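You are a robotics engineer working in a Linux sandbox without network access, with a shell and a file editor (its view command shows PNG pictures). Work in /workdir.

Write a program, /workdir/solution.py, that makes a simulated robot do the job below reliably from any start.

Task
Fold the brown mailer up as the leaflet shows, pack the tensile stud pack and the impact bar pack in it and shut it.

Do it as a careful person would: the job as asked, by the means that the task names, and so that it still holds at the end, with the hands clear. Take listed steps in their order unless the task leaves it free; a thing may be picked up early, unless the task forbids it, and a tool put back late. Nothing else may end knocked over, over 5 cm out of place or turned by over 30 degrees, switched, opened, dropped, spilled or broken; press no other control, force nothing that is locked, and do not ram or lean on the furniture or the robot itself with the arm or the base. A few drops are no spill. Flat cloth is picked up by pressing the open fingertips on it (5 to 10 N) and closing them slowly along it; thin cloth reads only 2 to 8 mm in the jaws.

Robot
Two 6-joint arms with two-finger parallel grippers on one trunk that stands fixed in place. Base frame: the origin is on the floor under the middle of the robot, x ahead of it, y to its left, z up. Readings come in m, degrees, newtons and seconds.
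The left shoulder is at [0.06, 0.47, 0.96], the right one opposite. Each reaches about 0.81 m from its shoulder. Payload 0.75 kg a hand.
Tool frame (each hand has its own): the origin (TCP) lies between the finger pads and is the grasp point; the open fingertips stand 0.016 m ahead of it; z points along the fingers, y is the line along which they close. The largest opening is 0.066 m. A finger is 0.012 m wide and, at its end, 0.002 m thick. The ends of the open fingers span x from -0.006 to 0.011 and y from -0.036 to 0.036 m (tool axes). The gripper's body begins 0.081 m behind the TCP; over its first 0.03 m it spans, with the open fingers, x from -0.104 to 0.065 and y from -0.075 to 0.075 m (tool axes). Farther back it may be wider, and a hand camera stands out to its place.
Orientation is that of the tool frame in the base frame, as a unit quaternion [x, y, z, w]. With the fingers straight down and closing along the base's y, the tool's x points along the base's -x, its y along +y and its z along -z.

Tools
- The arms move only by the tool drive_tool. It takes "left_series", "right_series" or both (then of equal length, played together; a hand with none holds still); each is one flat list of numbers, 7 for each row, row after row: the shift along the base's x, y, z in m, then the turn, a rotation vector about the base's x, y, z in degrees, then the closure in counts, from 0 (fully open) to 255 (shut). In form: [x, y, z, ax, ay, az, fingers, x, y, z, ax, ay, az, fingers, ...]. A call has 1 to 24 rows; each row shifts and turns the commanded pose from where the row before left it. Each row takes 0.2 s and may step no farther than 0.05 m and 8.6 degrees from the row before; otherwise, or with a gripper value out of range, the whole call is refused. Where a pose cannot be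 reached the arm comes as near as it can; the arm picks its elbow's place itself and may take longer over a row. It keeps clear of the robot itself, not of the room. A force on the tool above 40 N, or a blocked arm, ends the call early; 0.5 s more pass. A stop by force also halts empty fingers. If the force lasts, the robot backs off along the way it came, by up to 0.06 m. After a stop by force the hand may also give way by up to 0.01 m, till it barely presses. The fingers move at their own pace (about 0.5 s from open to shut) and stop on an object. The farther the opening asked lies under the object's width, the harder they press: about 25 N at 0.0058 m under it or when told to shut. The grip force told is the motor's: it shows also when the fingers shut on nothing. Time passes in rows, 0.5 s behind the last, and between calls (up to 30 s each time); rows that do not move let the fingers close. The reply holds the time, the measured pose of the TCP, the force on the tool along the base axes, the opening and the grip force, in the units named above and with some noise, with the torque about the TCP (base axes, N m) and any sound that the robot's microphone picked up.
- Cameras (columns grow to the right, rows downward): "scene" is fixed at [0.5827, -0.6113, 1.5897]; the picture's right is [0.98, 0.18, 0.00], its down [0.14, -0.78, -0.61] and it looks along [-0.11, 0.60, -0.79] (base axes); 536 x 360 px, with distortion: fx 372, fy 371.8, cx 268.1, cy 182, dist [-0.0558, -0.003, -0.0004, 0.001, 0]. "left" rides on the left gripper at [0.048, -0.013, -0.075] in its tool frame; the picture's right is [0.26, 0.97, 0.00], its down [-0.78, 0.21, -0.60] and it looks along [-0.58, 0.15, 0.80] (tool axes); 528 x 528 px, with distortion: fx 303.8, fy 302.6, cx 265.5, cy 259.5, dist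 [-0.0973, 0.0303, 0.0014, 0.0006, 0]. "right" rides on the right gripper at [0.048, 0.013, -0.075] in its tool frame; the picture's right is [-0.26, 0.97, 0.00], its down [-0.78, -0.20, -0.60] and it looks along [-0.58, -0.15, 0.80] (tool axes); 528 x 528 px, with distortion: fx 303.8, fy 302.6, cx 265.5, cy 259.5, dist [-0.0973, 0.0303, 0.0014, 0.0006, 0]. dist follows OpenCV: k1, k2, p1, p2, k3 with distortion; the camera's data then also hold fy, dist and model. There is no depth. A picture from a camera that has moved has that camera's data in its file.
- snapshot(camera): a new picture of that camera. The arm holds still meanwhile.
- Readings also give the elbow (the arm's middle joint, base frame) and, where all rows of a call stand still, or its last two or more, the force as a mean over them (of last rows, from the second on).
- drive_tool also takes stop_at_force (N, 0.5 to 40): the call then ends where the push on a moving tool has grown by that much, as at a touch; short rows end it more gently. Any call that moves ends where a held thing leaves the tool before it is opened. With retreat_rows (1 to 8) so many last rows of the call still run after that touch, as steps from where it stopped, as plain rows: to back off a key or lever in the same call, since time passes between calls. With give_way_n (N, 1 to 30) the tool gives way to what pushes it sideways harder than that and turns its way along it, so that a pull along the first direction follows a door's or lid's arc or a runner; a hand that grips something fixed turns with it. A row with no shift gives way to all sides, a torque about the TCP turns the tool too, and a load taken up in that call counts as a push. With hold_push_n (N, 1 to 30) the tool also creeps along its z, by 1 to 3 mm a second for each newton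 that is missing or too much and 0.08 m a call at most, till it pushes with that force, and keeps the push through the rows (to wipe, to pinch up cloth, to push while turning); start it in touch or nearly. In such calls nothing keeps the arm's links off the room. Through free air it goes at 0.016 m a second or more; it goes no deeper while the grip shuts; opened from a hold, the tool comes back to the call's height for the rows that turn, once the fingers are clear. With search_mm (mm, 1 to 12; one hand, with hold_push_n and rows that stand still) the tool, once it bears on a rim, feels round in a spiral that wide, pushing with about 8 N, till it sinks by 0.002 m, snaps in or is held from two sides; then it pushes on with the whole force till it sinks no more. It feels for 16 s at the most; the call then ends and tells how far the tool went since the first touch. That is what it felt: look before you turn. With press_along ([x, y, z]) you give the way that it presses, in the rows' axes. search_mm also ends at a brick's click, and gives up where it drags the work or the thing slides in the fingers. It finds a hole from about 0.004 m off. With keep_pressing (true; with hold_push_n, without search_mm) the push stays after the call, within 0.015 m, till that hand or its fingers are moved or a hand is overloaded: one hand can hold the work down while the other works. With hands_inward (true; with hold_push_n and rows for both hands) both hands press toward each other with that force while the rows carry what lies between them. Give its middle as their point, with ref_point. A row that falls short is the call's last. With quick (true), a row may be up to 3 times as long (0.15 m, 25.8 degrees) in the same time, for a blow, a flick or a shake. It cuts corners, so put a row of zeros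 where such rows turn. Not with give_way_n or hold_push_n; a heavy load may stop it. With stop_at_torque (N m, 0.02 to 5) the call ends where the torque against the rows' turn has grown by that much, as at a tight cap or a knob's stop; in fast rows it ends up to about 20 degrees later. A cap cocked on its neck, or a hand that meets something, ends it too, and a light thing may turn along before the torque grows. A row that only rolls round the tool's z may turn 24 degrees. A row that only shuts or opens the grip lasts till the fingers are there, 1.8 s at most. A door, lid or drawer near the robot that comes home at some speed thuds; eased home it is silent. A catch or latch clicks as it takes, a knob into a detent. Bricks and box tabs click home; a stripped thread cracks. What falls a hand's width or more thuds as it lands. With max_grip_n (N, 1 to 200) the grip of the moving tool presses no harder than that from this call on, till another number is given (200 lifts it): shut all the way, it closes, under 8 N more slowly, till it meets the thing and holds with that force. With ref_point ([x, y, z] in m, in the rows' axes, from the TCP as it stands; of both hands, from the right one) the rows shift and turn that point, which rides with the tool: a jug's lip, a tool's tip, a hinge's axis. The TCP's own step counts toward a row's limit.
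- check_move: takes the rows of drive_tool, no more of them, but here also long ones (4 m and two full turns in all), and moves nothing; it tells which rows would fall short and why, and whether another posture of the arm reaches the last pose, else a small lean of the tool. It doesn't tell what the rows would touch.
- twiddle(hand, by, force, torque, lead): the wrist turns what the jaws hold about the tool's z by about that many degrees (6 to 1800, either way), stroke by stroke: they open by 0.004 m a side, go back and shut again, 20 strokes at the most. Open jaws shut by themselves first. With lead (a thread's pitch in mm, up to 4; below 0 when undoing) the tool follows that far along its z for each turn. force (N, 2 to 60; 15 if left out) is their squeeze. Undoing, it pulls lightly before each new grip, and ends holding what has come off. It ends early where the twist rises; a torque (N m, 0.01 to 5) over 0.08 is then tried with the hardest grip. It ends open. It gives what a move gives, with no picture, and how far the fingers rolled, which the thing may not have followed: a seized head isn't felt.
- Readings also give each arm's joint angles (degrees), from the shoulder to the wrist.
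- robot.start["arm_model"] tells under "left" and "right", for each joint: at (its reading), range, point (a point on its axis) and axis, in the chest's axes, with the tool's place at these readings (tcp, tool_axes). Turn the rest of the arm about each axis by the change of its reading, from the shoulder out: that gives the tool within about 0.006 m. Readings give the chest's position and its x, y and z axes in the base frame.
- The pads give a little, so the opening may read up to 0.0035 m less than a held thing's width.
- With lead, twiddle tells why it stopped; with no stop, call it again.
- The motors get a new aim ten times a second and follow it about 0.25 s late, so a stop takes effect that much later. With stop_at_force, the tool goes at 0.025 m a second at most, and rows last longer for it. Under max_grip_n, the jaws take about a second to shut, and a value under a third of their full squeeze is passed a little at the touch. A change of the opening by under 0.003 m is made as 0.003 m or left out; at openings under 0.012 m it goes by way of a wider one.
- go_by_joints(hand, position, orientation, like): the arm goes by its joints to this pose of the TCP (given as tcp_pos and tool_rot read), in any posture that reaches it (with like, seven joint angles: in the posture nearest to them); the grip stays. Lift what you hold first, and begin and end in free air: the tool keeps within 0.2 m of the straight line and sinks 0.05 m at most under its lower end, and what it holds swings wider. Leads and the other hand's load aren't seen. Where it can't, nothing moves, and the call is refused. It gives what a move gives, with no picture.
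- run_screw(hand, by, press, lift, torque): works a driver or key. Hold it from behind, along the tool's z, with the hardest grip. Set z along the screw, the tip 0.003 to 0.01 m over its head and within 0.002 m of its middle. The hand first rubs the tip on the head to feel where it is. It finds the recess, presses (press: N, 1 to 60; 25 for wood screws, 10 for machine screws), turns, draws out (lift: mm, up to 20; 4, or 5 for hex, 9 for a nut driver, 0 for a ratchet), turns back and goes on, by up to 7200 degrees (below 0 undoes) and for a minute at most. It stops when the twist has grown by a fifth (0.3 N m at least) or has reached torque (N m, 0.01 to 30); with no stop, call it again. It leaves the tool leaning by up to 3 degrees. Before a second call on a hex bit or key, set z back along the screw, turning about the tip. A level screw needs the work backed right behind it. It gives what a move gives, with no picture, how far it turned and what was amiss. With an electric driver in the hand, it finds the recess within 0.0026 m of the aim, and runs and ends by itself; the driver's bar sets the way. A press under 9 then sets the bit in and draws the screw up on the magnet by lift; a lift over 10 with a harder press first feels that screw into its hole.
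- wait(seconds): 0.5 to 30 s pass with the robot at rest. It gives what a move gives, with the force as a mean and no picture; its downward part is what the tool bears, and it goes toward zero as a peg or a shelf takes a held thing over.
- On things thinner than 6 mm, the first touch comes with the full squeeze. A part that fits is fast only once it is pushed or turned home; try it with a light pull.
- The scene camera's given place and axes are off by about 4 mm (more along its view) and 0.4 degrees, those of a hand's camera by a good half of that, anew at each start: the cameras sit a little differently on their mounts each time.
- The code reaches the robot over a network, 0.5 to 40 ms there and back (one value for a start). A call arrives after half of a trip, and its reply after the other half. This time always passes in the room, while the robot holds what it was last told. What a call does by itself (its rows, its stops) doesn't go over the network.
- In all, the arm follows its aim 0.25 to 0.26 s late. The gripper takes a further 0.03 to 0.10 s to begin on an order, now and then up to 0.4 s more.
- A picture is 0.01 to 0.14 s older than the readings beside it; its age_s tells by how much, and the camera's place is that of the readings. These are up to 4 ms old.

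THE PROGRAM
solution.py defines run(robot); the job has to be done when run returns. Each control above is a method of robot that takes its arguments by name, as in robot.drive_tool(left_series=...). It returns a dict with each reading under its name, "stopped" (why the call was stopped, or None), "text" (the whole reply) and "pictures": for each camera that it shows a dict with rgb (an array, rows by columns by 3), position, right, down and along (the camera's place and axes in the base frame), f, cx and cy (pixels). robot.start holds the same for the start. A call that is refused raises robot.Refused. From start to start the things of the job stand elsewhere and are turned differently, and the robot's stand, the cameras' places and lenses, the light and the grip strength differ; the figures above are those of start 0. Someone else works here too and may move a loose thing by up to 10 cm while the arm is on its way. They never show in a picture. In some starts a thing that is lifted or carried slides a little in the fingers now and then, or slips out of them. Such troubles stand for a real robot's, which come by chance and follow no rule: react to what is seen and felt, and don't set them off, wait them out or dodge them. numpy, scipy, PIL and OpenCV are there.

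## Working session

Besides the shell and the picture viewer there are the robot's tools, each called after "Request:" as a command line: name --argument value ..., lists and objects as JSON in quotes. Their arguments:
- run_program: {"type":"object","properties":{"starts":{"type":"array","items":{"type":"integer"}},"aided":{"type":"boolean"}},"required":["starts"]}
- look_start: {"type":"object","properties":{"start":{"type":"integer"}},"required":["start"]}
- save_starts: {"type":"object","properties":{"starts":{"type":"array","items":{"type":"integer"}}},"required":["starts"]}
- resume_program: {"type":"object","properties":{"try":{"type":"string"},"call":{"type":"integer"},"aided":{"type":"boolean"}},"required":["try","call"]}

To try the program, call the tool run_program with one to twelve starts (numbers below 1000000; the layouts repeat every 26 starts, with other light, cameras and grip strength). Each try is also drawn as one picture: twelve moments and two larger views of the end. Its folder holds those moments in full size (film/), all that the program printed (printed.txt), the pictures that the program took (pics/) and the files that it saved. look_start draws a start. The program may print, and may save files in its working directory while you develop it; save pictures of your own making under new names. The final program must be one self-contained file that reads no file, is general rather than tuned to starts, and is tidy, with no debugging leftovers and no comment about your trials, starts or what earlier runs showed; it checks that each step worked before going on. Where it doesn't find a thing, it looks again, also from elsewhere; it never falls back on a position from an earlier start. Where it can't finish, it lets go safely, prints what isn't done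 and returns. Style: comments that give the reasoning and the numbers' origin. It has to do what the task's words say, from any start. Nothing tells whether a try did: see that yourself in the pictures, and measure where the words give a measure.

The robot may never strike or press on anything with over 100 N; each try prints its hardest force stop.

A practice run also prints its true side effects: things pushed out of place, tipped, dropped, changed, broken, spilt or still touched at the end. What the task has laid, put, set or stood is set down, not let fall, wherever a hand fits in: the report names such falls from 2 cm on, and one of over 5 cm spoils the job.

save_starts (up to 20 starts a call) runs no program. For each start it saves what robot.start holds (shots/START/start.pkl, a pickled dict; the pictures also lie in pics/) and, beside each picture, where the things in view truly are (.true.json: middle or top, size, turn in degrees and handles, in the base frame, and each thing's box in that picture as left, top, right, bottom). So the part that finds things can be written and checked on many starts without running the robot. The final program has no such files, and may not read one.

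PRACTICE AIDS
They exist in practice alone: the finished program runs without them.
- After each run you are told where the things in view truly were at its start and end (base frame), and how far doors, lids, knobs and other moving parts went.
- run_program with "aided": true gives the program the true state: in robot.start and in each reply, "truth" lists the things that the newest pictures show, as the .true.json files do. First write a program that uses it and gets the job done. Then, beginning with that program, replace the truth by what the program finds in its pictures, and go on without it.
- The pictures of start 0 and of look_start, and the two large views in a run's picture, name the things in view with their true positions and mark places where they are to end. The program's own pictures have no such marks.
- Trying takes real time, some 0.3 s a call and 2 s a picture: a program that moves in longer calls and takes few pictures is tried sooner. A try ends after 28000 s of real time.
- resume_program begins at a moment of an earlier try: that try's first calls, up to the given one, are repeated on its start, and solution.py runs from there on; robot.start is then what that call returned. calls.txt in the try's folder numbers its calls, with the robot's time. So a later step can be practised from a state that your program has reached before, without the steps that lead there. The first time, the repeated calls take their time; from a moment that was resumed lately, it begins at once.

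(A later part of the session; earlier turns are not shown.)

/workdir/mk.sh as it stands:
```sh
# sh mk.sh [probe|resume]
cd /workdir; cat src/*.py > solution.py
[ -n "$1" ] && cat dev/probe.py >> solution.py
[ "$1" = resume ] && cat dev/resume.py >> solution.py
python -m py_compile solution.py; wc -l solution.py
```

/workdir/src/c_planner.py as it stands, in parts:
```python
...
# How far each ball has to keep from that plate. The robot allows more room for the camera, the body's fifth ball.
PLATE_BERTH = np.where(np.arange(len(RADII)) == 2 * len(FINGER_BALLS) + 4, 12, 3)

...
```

```bash
cd /workdir && cat src/g_placing.py src/j_job.py
```

```text
# ----------------------------------------------------------------------------------------------------------------------
# Where the mailer lies. The arms reach round it only in some places, so it is moved between the stages of the job.
# ----------------------------------------------------------------------------------------------------------------------

STAGES = ('loosen', 'back', 'front', 'sides', 'close')
# The ranges (lowest, highest, tolerance) of x, y and yaw in which the planner finds room for a stage's moves.
WORKPLACES = dict(on_the_way=((260, 395, 10), (10, 200, 10), (-180, 180, 1)),
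                  back=((240, 385, 10), (10, 235, 10), (-66, -8, 3)),
                  front=((335, 390, 8), (10, 210, 12), (-66, -46, 3)),
                  sides=((345, 385, 10), (25, 120, 10), (-94, -85, 2)),
                  close=((365, 385, 12), (35, 62, 10), (-88, -80, 3)))
PLACE_LOW, PLACE_STEP, PLACE_COUNT = vec(235, 5, -98), vec(10, 10, 4), (18, 24, 23)  # the places that are weighed


def laid(places, *points):
    """Points (x, y) of the box frame, with the mailer at each of these places (rows of x, y, yaw)."""
    x, y = vec(*points)[:, :2].T
    c, s = cos(places[:, 2:]), sin(places[:, 2:])
    return np.stack([places[:, :1] + c * x - s * y, places[:, 1:2] + s * x + c * y, 0 * c * x + BENCH_HEIGHT + 8], -1)


def footprint(angles):
    T = panel_poses(angles)
    points = np.vstack([apply(T[name], fill_points(panel.outline, 18, 999)) for name, panel in PANELS.items()])
    return points[points[:, 2] < 25]


def low_things_gap(cell, places, *points):
    return np.min([box_gap(laid(places, *points), T, half + EZ * 20).min(1) for T, half in cell.low_things()], 0)


def plate_gap(places, ear):
    """By how much an ear misses the trunk's plate while its wall is folded."""
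    points = np.vstack([card_points(IDENTITY, {PANELS[ear].parent: angle}, [ear]) for angle in range(30, 150, 6)])
    hull = cv2.convexHull(np.float32(points[points[:, 2] > 27, :2]))[:, 0]  # lower points pass under the plate
    return laid(places, *hull)[..., 0].min(1) - PLATE_EDGE


def place_cost(cell, places, stage):
    """How badly each of these places suits a stage."""
    def on_mat(*points):
        return apply(inverse(cell.mat), laid(places, *points))[..., :2]

    def beyond(value, tolerance, low=-np.inf, high=np.inf):
        return (outside(value, low, high) / tolerance) ** 2

    if stage == 'loosen':
        # Some spot of the front edge should overhang the mat and be clear of the trunk.
        spots = [(x, -FRONT_END) for x in FRONT_PRY_XS]
        x, y, _ = np.moveaxis(laid(places, *spots), -1, 0)
        cost = np.minimum(beyond(on_mat(*spots)[..., 1], 3, high=-221), 7) + beyond(x - .3 * np.maximum(y, 0), 5, 205)
        return cost.min(1) + np.minimum(place_cost(cell, places, 'back'), 8)
    cost = sum(beyond(value, tolerance, *span) for value, (*span, tolerance) in zip(places.T, WORKPLACES[stage]))
    # The base has to rest on the bench, and on the mat where it is held down.
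    cost = (cost + beyond(on_mat((BASE_X, -BASE_Y), (-BASE_X, -BASE_Y))[..., 1].min(1), 15, BENCH_EDGE - 30)
            + beyond(on_mat((60, 0), (-60, 0))[..., 1].min(1), 10, BENCH_EDGE + 20)
            + beyond(abs(on_mat((0, 0))[:, 0]).max(1), 25, high=160))
    if stage == 'back':  # the hand works at the wing's edge, between the leaflet and its own shoulder
        edge = wing_edge().point
        return (cost + beyond(on_mat(edge)[:, 0, 1], 5, high=118) + beyond(plate_gap(places, LEFT.back_ear), 10, -8)
                + beyond(norm(laid(places, edge)[:, 0, :2] - SHOULDER['left'][:2], axis=1), 10, 240))
    # The lid leans back towards the leaflet.
    cost = cost + beyond(on_mat((-137, 140), (137, 140))[..., 1].max(1), 10, high=215 if stage == 'front' else 170)
    if stage == 'front':
        cost = (cost + beyond(places @ (1, 1, 3), 15, 0, 344) + beyond(plate_gap(places, LEFT.front_ear), 2, 8)
                + beyond(low_things_gap(cell, places, (80, -135)), 8, 25))
    if stage == 'sides':  # an edge right at the mat's rim is hard to pry
        at_rim = abs(abs(on_mat((SIDE_END, 0), (-SIDE_END, 0))).max(2) - 193) < 11
        cost = cost + 1.5 * at_rim.sum(1) + beyond(low_things_gap(cell, places, (235, 0)), 10, 30)
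    return cost


def choose_place(cell, stages, shunned):
    """The way to where the mailer should lie for the first of these stages, and for the later ones if that costs
    little: no pose if it can stay, else one or two. `shunned` holds (pose, cost) of places found wanting."""
    here, outline = place_of(cell.box), footprint(cell.angles)
    places = PLACE_LOW + PLACE_STEP * np.indices(PLACE_COUNT).reshape(3, -1).T
    gaps = np.concatenate([low_things_gap(cell, some, *outline) for some in np.array_split(places, 20)])
    gap_here = low_things_gap(cell, here[None], *outline)[0]

    def apart(a, b):
        return norm((a - b) * (1, 1, 2.5), axis=-1)

    def cost_of(rows):
        now, *later = [place_cost(cell, rows, stage) for stage in stages]
        return (now + sum(np.minimum(cost, 3) * .6 for cost in later)
                + sum(c * np.exp(-(apart(rows, place_of(T)) / 30) ** 2) for T, c in shunned))

    def passes(a, b):
        """Whether the straight way keeps off the board and the packs."""
        way = np.moveaxis((a + (b - a) * np.linspace(.1, 1, 10)[:, None, None] - PLACE_LOW) / PLACE_STEP, -1, 0)
        least = ndimage.map_coordinates(gaps.reshape(PLACE_COUNT), way, order=1, mode='nearest').min(0)
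        return least >= min(gap_here - 1.5, 10)

    cost = cost_of(places) + (outside(gaps, 20) / 8) ** 2 + BLOCKED * (gaps < 5) + 2 + apart(places, here) / 150
    staying = cost_of(here[None])[0] + (outside(gap_here, 12) / 8) ** 2 * (cell.angles['back'] > 60)
    stopovers = places[passes(here, places) & (place_cost(cell, places, 'on_the_way') < 2)]
    for i in np.argsort(cost)[:300]:
        if cost[i] >= staying:
            break
        if passes(here, places[i][None])[0]:
            return [cell.lying_at(*places[i])]
        via = stopovers[passes(stopovers, places[i])]
        if len(via):
            return [cell.lying_at(*via[(apart(via, here) + apart(via, places[i])).argmin()]), cell.lying_at(*places[i])]
    return []


def rehearse(cell, stage, box):
    """The planner's cost for a stage's tightest move, with the mailer at this pose and the arms parked."""
    ahead = copy.copy(cell)
    ahead.box, ahead.arms = box, {hand: copy.copy(arm) for hand, arm in cell.arms.items()}
    for hand, arm in ahead.arms.items():
        arm.q_goal = arm.chain.posture(PARK[hand]) - arm.offset
    if stage == 'loosen':
        return plan_front_pry(ahead).cost
    if stage == 'front':
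        return plan_front_sweep(ahead).cost * .8  # the sum of two hands' costs
    ways = []
    if stage == 'back':
        ways = [('left', heave_way(6, 0)), ('left', back_way(38, 0))]
    if stage == 'sides':
        ways = [(side.hand, ear_way(ahead, side, name)) for side in SIDES for name in open_ears(ahead, side)]
    return max((plan_turning(ahead, hand, way, avoid=()).cost for hand, way in ways), default=0)


def slide_blank(cell, target):
    """Both hands press on the flat blank and slide it: card on the mat has a friction of 0.35, fingers on card more."""
    start, press, hands = cell.box, 13, [Hand(cell, name) for name in HANDS]
    steps = int(norm(apply(target - start, (EX * 128, -EX * 128)), axis=1).max() / 25) + 1
    boxes = [between(start, target, share) for share in np.linspace(0, 1, steps + 1)]
    routes, avoid = [], ()
    for hand, side in zip(hands, SIDES):
        spots = [(side.sign * x, y, abs(x - 128) / 30 + abs(y) / 40) for x in (30, 70, 128, 185) for y in (-30, 0, 30)]
        way = [hold_way(spots, force=press, box=box)[k]
               for box, k in ((start, 0), (start, 2), (boxes[steps // 2], 2), (target, 2), (target, 0))]
        routes.append(hand.plan(way, rigid=True, avoid=avoid))
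        avoid = hand.room_for(routes[-1][:2])
    spots, seats, drags = [route[1].point for route in routes], [], np.zeros((2, 3))
    for hand, route, spot in zip(hands, routes, spots):
        hand.arrive(route[:1])
        if not seats:
            glance(cell, hand.other.name)
        touch_down(hand, spot, press)
        seats.append(inverse(start) @ hand.pose_at((*spot[:2], hand.point[2])))
    for before, after in zip(boxes, boxes[1:]):
        goals = {}
        for hand, spot, seat, drag in zip(hands, spots, seats, drags):
            way = apply(after - before, spot) @ start[:3, :3]
            force = .35 * press * way / max(norm(way), 4) + drag - EZ * press
            goals[hand.name] = [Goal(between(before, after, .15) @ seat, force), Goal(after @ seat, force)]
        cell.move(goals, speed=40)
        drags = np.clip(drags + [.5 * (hand.force - hand.arm.push @ start[:3, :3]) * LEVEL for hand in hands], -2, 2)
    for arm in cell.arms.values():
        arm.q_goal = arm.q
    cell.move({hand: [Goal(arm.goal, -EZ * press), Goal(arm.goal, ZERO), Goal(arm.goal @ shift(-EZ * 15)),
                      Goal(arm.goal @ shift(-EZ * 70))] for hand, arm in cell.arms.items()}, speed=80, free=True)
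    cell.box = target
    look(cell, slack=30)


def tow_way(cell, target):
    """The mailer is taken by its front wall once that stands, else by its lid, and moved just clear of the mat."""
    states = [({}, shift(EZ * rise) @ between(cell.box, target, share))
              for share, rise in ((0, 0), (0, 2.5), (.33, 2.5), (.67, 2.5), (1, 2.5), (1, 0))]
    away = [(back, ZERO) for back in (0, 35, 70)]
    if cell.angles['front'] > 65:
        grasps = [((x, -99), (sin(g), cos(g)), (g / 30) ** 2 + abs(x) / 60)
                  for x in (-55, -28, 28, 55) for g in range(-50, 51, 10)]
        return pinch_way(cell, 'front', grasps, states, away)
    grasps = [((sign * 60, 226), (-sign * sin(g), -cos(g)), (g / 40) ** 2)
              for sign in (-1, 1) for g in range(-20, 81, 10)]
    return pinch_way(cell, 'lid', grasps, states, away, (100, 60), touch=('tuck',) + WINGS)


def tow_mailer(cell, target):
    """Moves the mailer with either hand, all the way or as far as one grasp allows."""
    options = []
    for share in (1, .66, .4):
        for name in HANDS:
            goal = between(cell.box, target, share)
            route = plan_rigid(cell, name, tow_way(cell, goal), avoid=())
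            options.append((route.cost + 40 * (1 - share), Hand(cell, name), route, goal))
        if min(option[0] for option in options) < 25:
            break
    cost, hand, route, goal = min(options, key=lambda option: option[0])
    need(cost < 1.5 * BLOCKED, 'there is no room to take hold of the mailer', NoRoom)
    hand.other.park()
    close_in(hand, route, hand.name)
    hand.follow(route[3:9], 70, turn=20, free=True, hold=1)
    cell.box = goal
    hand.release()
    hand.follow(route[10:], 80, free=True)
    look(cell, slack=20)


def close_in(hand, route, watcher):
    """Takes hold of a panel along the first stations of a pinch_way."""
    hand.arrive(route[:2])
    glance(hand.cell, watcher)
    hand.follow(route[2:3], 80, free=True)
    hand.settle()
    hand.pinch()


def position(cell, stage, shunned):
    if stage == 'close' and cell.angles['lid'] > 25:  # the lid already covers the wall to take hold of
        return
    shunned, moves = list(shunned), 0
    while moves < 5:
        way = choose_place(cell, STAGES[STAGES.index(stage):], shunned)
        target = way[-1] if way else cell.box
        if len(shunned) < 7 and not any(np.allclose(target, T) for T, _ in shunned):
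            cost = rehearse(cell, stage, target)
            if cost > 70:
                shunned.append((target, min(cost - 50, 200) / 6))
                continue
        if not way:
            return
        try:
            (tow_mailer if cell.angles['back'] > 60 else slide_blank)(cell, way[0])
        except NoRoom:
            shunned.append((target, 25))
        moves += 1


# ----------------------------------------------------------------------------------------------------------------------
# The job
# ----------------------------------------------------------------------------------------------------------------------

# A step names what it does, how to see that it is done, the stage that the mailer is positioned for first, and the
# creases that may have changed if it goes wrong. A step that only eases later ones isn't needed.
Step = namedtuple('Step', 'task action done stage creases needed', defaults=(None, (), True))


def steps_of(cell):
    def beyond(angle, *names):
        return min(cell.angles[name] for name in names) > angle

    def walls_held():  # ears that are folded in keep their walls up
        return any(beyond(40, ear) for ear in EARS)

    def room_made():
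        return folding_room(cell.board) > 0 or distance(cell.board, cell.board_home) > 22

    steps = [Step('make room', make_room, room_made, needed=False)]
    steps += [Step(f'bring the {pack.name} within reach', partial(fetch, pack=pack), partial(getattr, pack, 'handy'),
                   needed=False) for pack in sorted(cell.packs, key=lambda pack: norm(pack.centre - SHOULDER['right']))]
    steps += [Step('loosen the front wall', loosen_front, partial(beyond, 7, 'front'), 'loosen', ('front',)),
              Step('raise the back wall', raise_back, lambda: beyond(70, 'back') or walls_held(), 'back',
                   ('back', 'lid')),
              Step('raise the front wall', raise_front, lambda: beyond(72, 'front') or walls_held(), 'front',
                   ('front',))]
    steps += [Step(f'fold the {side.hand} ears in', partial(fold_ears, side=side),
                   lambda side=side: not open_ears(cell, side), 'sides', side.ears) for side in (RIGHT, LEFT)]
    steps += [Step(f'roll the {side.hand} wall in', partial(latch_side, side=side),
                   lambda side=side: side.hand in cell.latched, 'sides', side.walls) for side in (RIGHT, LEFT)]
    steps += [Step(f'pack the {pack.name}', partial(fetch, pack=pack), partial(getattr, pack, 'packed'), 'close')
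              for pack in cell.packs]
    return steps + [
        Step('fold the wings in', fold_wings, lambda: beyond(25, 'lid') and beyond(70, *WINGS), 'close',
             ('lid',) + WINGS),
        Step('lower the lid', lower_lid, partial(beyond, 42, 'lid'), None, ('lid',), needed=False),
        Step('tuck the flap in', tuck_in, partial(beyond, 80, 'tuck'), None, ('lid', 'tuck')),
        Step('shut the lid', press_lid_home, lambda: cell.lid_pressed and beyond(177 - cell.angles['back'], 'lid'),
             None, ('lid',))]


def let_go(cell):
    """Takes the push off both hands, opens what they pinch, and draws them back; upward if nothing else works."""
    def free(hand, way):
        arm = hand.arm
        arm.q_goal, arm.push = arm.q, ZERO
        attempt(cell.drive, {hand.name: [arm.row()]})
        if arm.pinching:
            hand.release(min(OPEN, arm.opening + 12))
        hand.leave(way)

    cell.holder, stuck = None, [Hand(cell, name) for name in HANDS]
    for way in (None, None, EZ * 60):
        stuck = [hand for hand in stuck if not attempt(free, hand, way)]


def recover(cell, creases):
    """After a setback, finds out what has become of the mailer and of the creases that were being worked on."""
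    let_go(cell)
    options = dict(ranges={name: (cell.angles[name] - 40, cell.angles[name] + 40, 3) for name in creases})
    for side in SIDES:
        if creases == side.walls and cell.angles[side.outer] > 80:
            options = dict(either=(side.rolled, side.sprung))
    need(any(attempt(look, cell, slack=18, **options) for _ in range(3)), 'the hands cannot get clear to look')


def carry_out(cell, step):
    cell.ease, cell.wariness, trouble, shunned = 1., 0, 'the card does not stay', []
    for tried in range(5 if step.needed else 2):
        if step.done():
            return
        creases = ()
        try:
            if step.stage:
                position(cell, step.stage, shunned)
            creases = step.creases
            step.action(cell)
        except (Setback, cell.robot.Refused) as setback:
            trouble = setback
            recover(cell, creases)
            if tried:  # with the mailer elsewhere the arms take other postures
                shunned.append((cell.box, 10))
    need(step.done() or not step.needed, trouble)


def take_stock(cell):
    survey(cell)
    cell.packs = the_packs()
    for pack in cell.packs:
        pack.pose = cell.board
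        see_pack(cell, pack)
    cell.board_home = cell.board
    look(cell)


def run(robot):
    cell, steps = Cell(robot), None
    try:
        take_stock(cell)
        steps = steps_of(cell)
        while steps:
            carry_out(cell, steps[0])
            steps.pop(0)
    except Exception as error:  # whatever has gone wrong, the hands mustn't be left on the work
        undone = 'the whole job' if steps is None else '; '.join(step.task for step in steps if step.needed)
        print(f'Stopped: {error}. Not done: {undone}.')
        with suppress(robot.Refused):
            let_go(cell)
        return
    if not attempt(restore_board, cell):
        let_go(cell)
    print('The mailer is folded, packed and shut.')
```

```bash
cd /workdir && sed -i 's/2 \* len(FINGER_BALLS) + 4, 12, 3)/2 * len(FINGER_BALLS) + 4, 12, 6)/' src/c_planner.py && sh mk.sh probe && head -20 dev/off.py && (OMP_NUM_THREADS=1 timeout 500 python /tmp/a4.py runs/113_*)
```

```text
3617 solution.py
"""offline helpers: load a state and rebuild cameras from saved pictures"""
import sys, os, json, pickle, glob, cv2, numpy as np
src=''.join(open(f).read() for f in sorted(glob.glob('/workdir/src/*.py')))
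exec(compile(src,'sol','exec'),globals())
def _revive(v):
    if isinstance(v, list): return [_revive(x) for x in v]
    if not isinstance(v, dict): return v
    v = {k: _revive(x) for k, x in v.items()}
    if '__class__' not in v: return v
    c = globals()[v.pop('__class__')]; o = c.__new__(c); vars(o).update(v); return o
def state(d,n):
    cell=Cell.__new__(Cell); vars(cell).update(_revive(pickle.load(open(f'{d}/state_{n}.pkl','rb')))); return cell
def picture(d,n):
    j=json.load(open(f'{d}/pics/{n}.json')); j['rgb']=cv2.imread(f'{d}/pics/{n}.png')[...,::-1].copy(); return j
def cam(cell,d,n,opening=OPEN):
    p=picture(d,n); name=n.split('_')[1]; c=Camera(p)
    if name=='scene': c.pose=cell.scene_correction@c.pose
    else:
        arm=cell.arms[name]
        first=Camera(picture(d,'000_'+name)) if os.path.exists(f'{d}/pics/000_{name}.json') else arm.camera
113_start178 | pry 0/cam165/rest54 | sweep 1/cam128/rest118 | x367 f84 right 5/cam65/rest24 | x366 f74 left 49/cam21/rest11
113_start179 | pry 1/cam112/rest35 | sweep 1/cam100/rest82 | x365 f84 right 7/cam61/rest21 | x365 f75 left 30/cam30/rest17
113_start180 | pry 43/cam73/rest77 | sweep 8/cam59/rest27 | x344 f83 right 13/cam102/rest23 | x343 f74 left 76/cam68/rest6
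113_start181 | pry 0/cam130/rest54 | sweep 1/cam102/rest81 | x374 f84 right 7/cam57/rest25 | x374 f76 left 32/cam18/rest11
113_start182 | pry 0/cam114/rest39 | sweep 1/cam106/rest87 | x364 f85 right 10/cam35/rest29 | x364 f76 left 45/cam26/rest13
113_start183 | pry 1/cam45/rest34 | sweep 1/cam76/rest50 | x364 f84 right 14/cam104/rest26 | x364 f76 left 25/cam16/rest26
113_start184 | pry 26/cam47/rest12 | sweep 2/cam71/rest44 | x365 f83 right 6/cam64/rest24 | x365 f74 left 32/cam28/rest14
113_start185 | pry 1/cam81/rest75 | sweep 3/cam91/rest70 | x354 f84 right 13/cam28/rest22 | x355 f75 left 65/cam78/rest6
113_start186 | pry 0/cam42/rest31 | sweep 1/cam96/rest79 | x365 f84 right 8/cam60/rest20 | x365 f75 left 37/cam23/rest23
113_start187 | pry 1/cam32/rest25 | sweep 7/cam62/rest31 | x353 f84 right 17/cam94/rest19 | x354 f75 left 27/cam29/rest21
113_start188 | pry 4/cam55/rest26 | sweep 5/cam66/rest36 | x364 f84 right 8/cam61/rest21 | x364 f76 left 40/cam23/rest13
113_start189 | pry 0/cam37/rest48 | sweep 3/cam76/rest49 | x363 f84 right 8/cam60/rest19 | x362 f75 left 34/cam27/rest14
```

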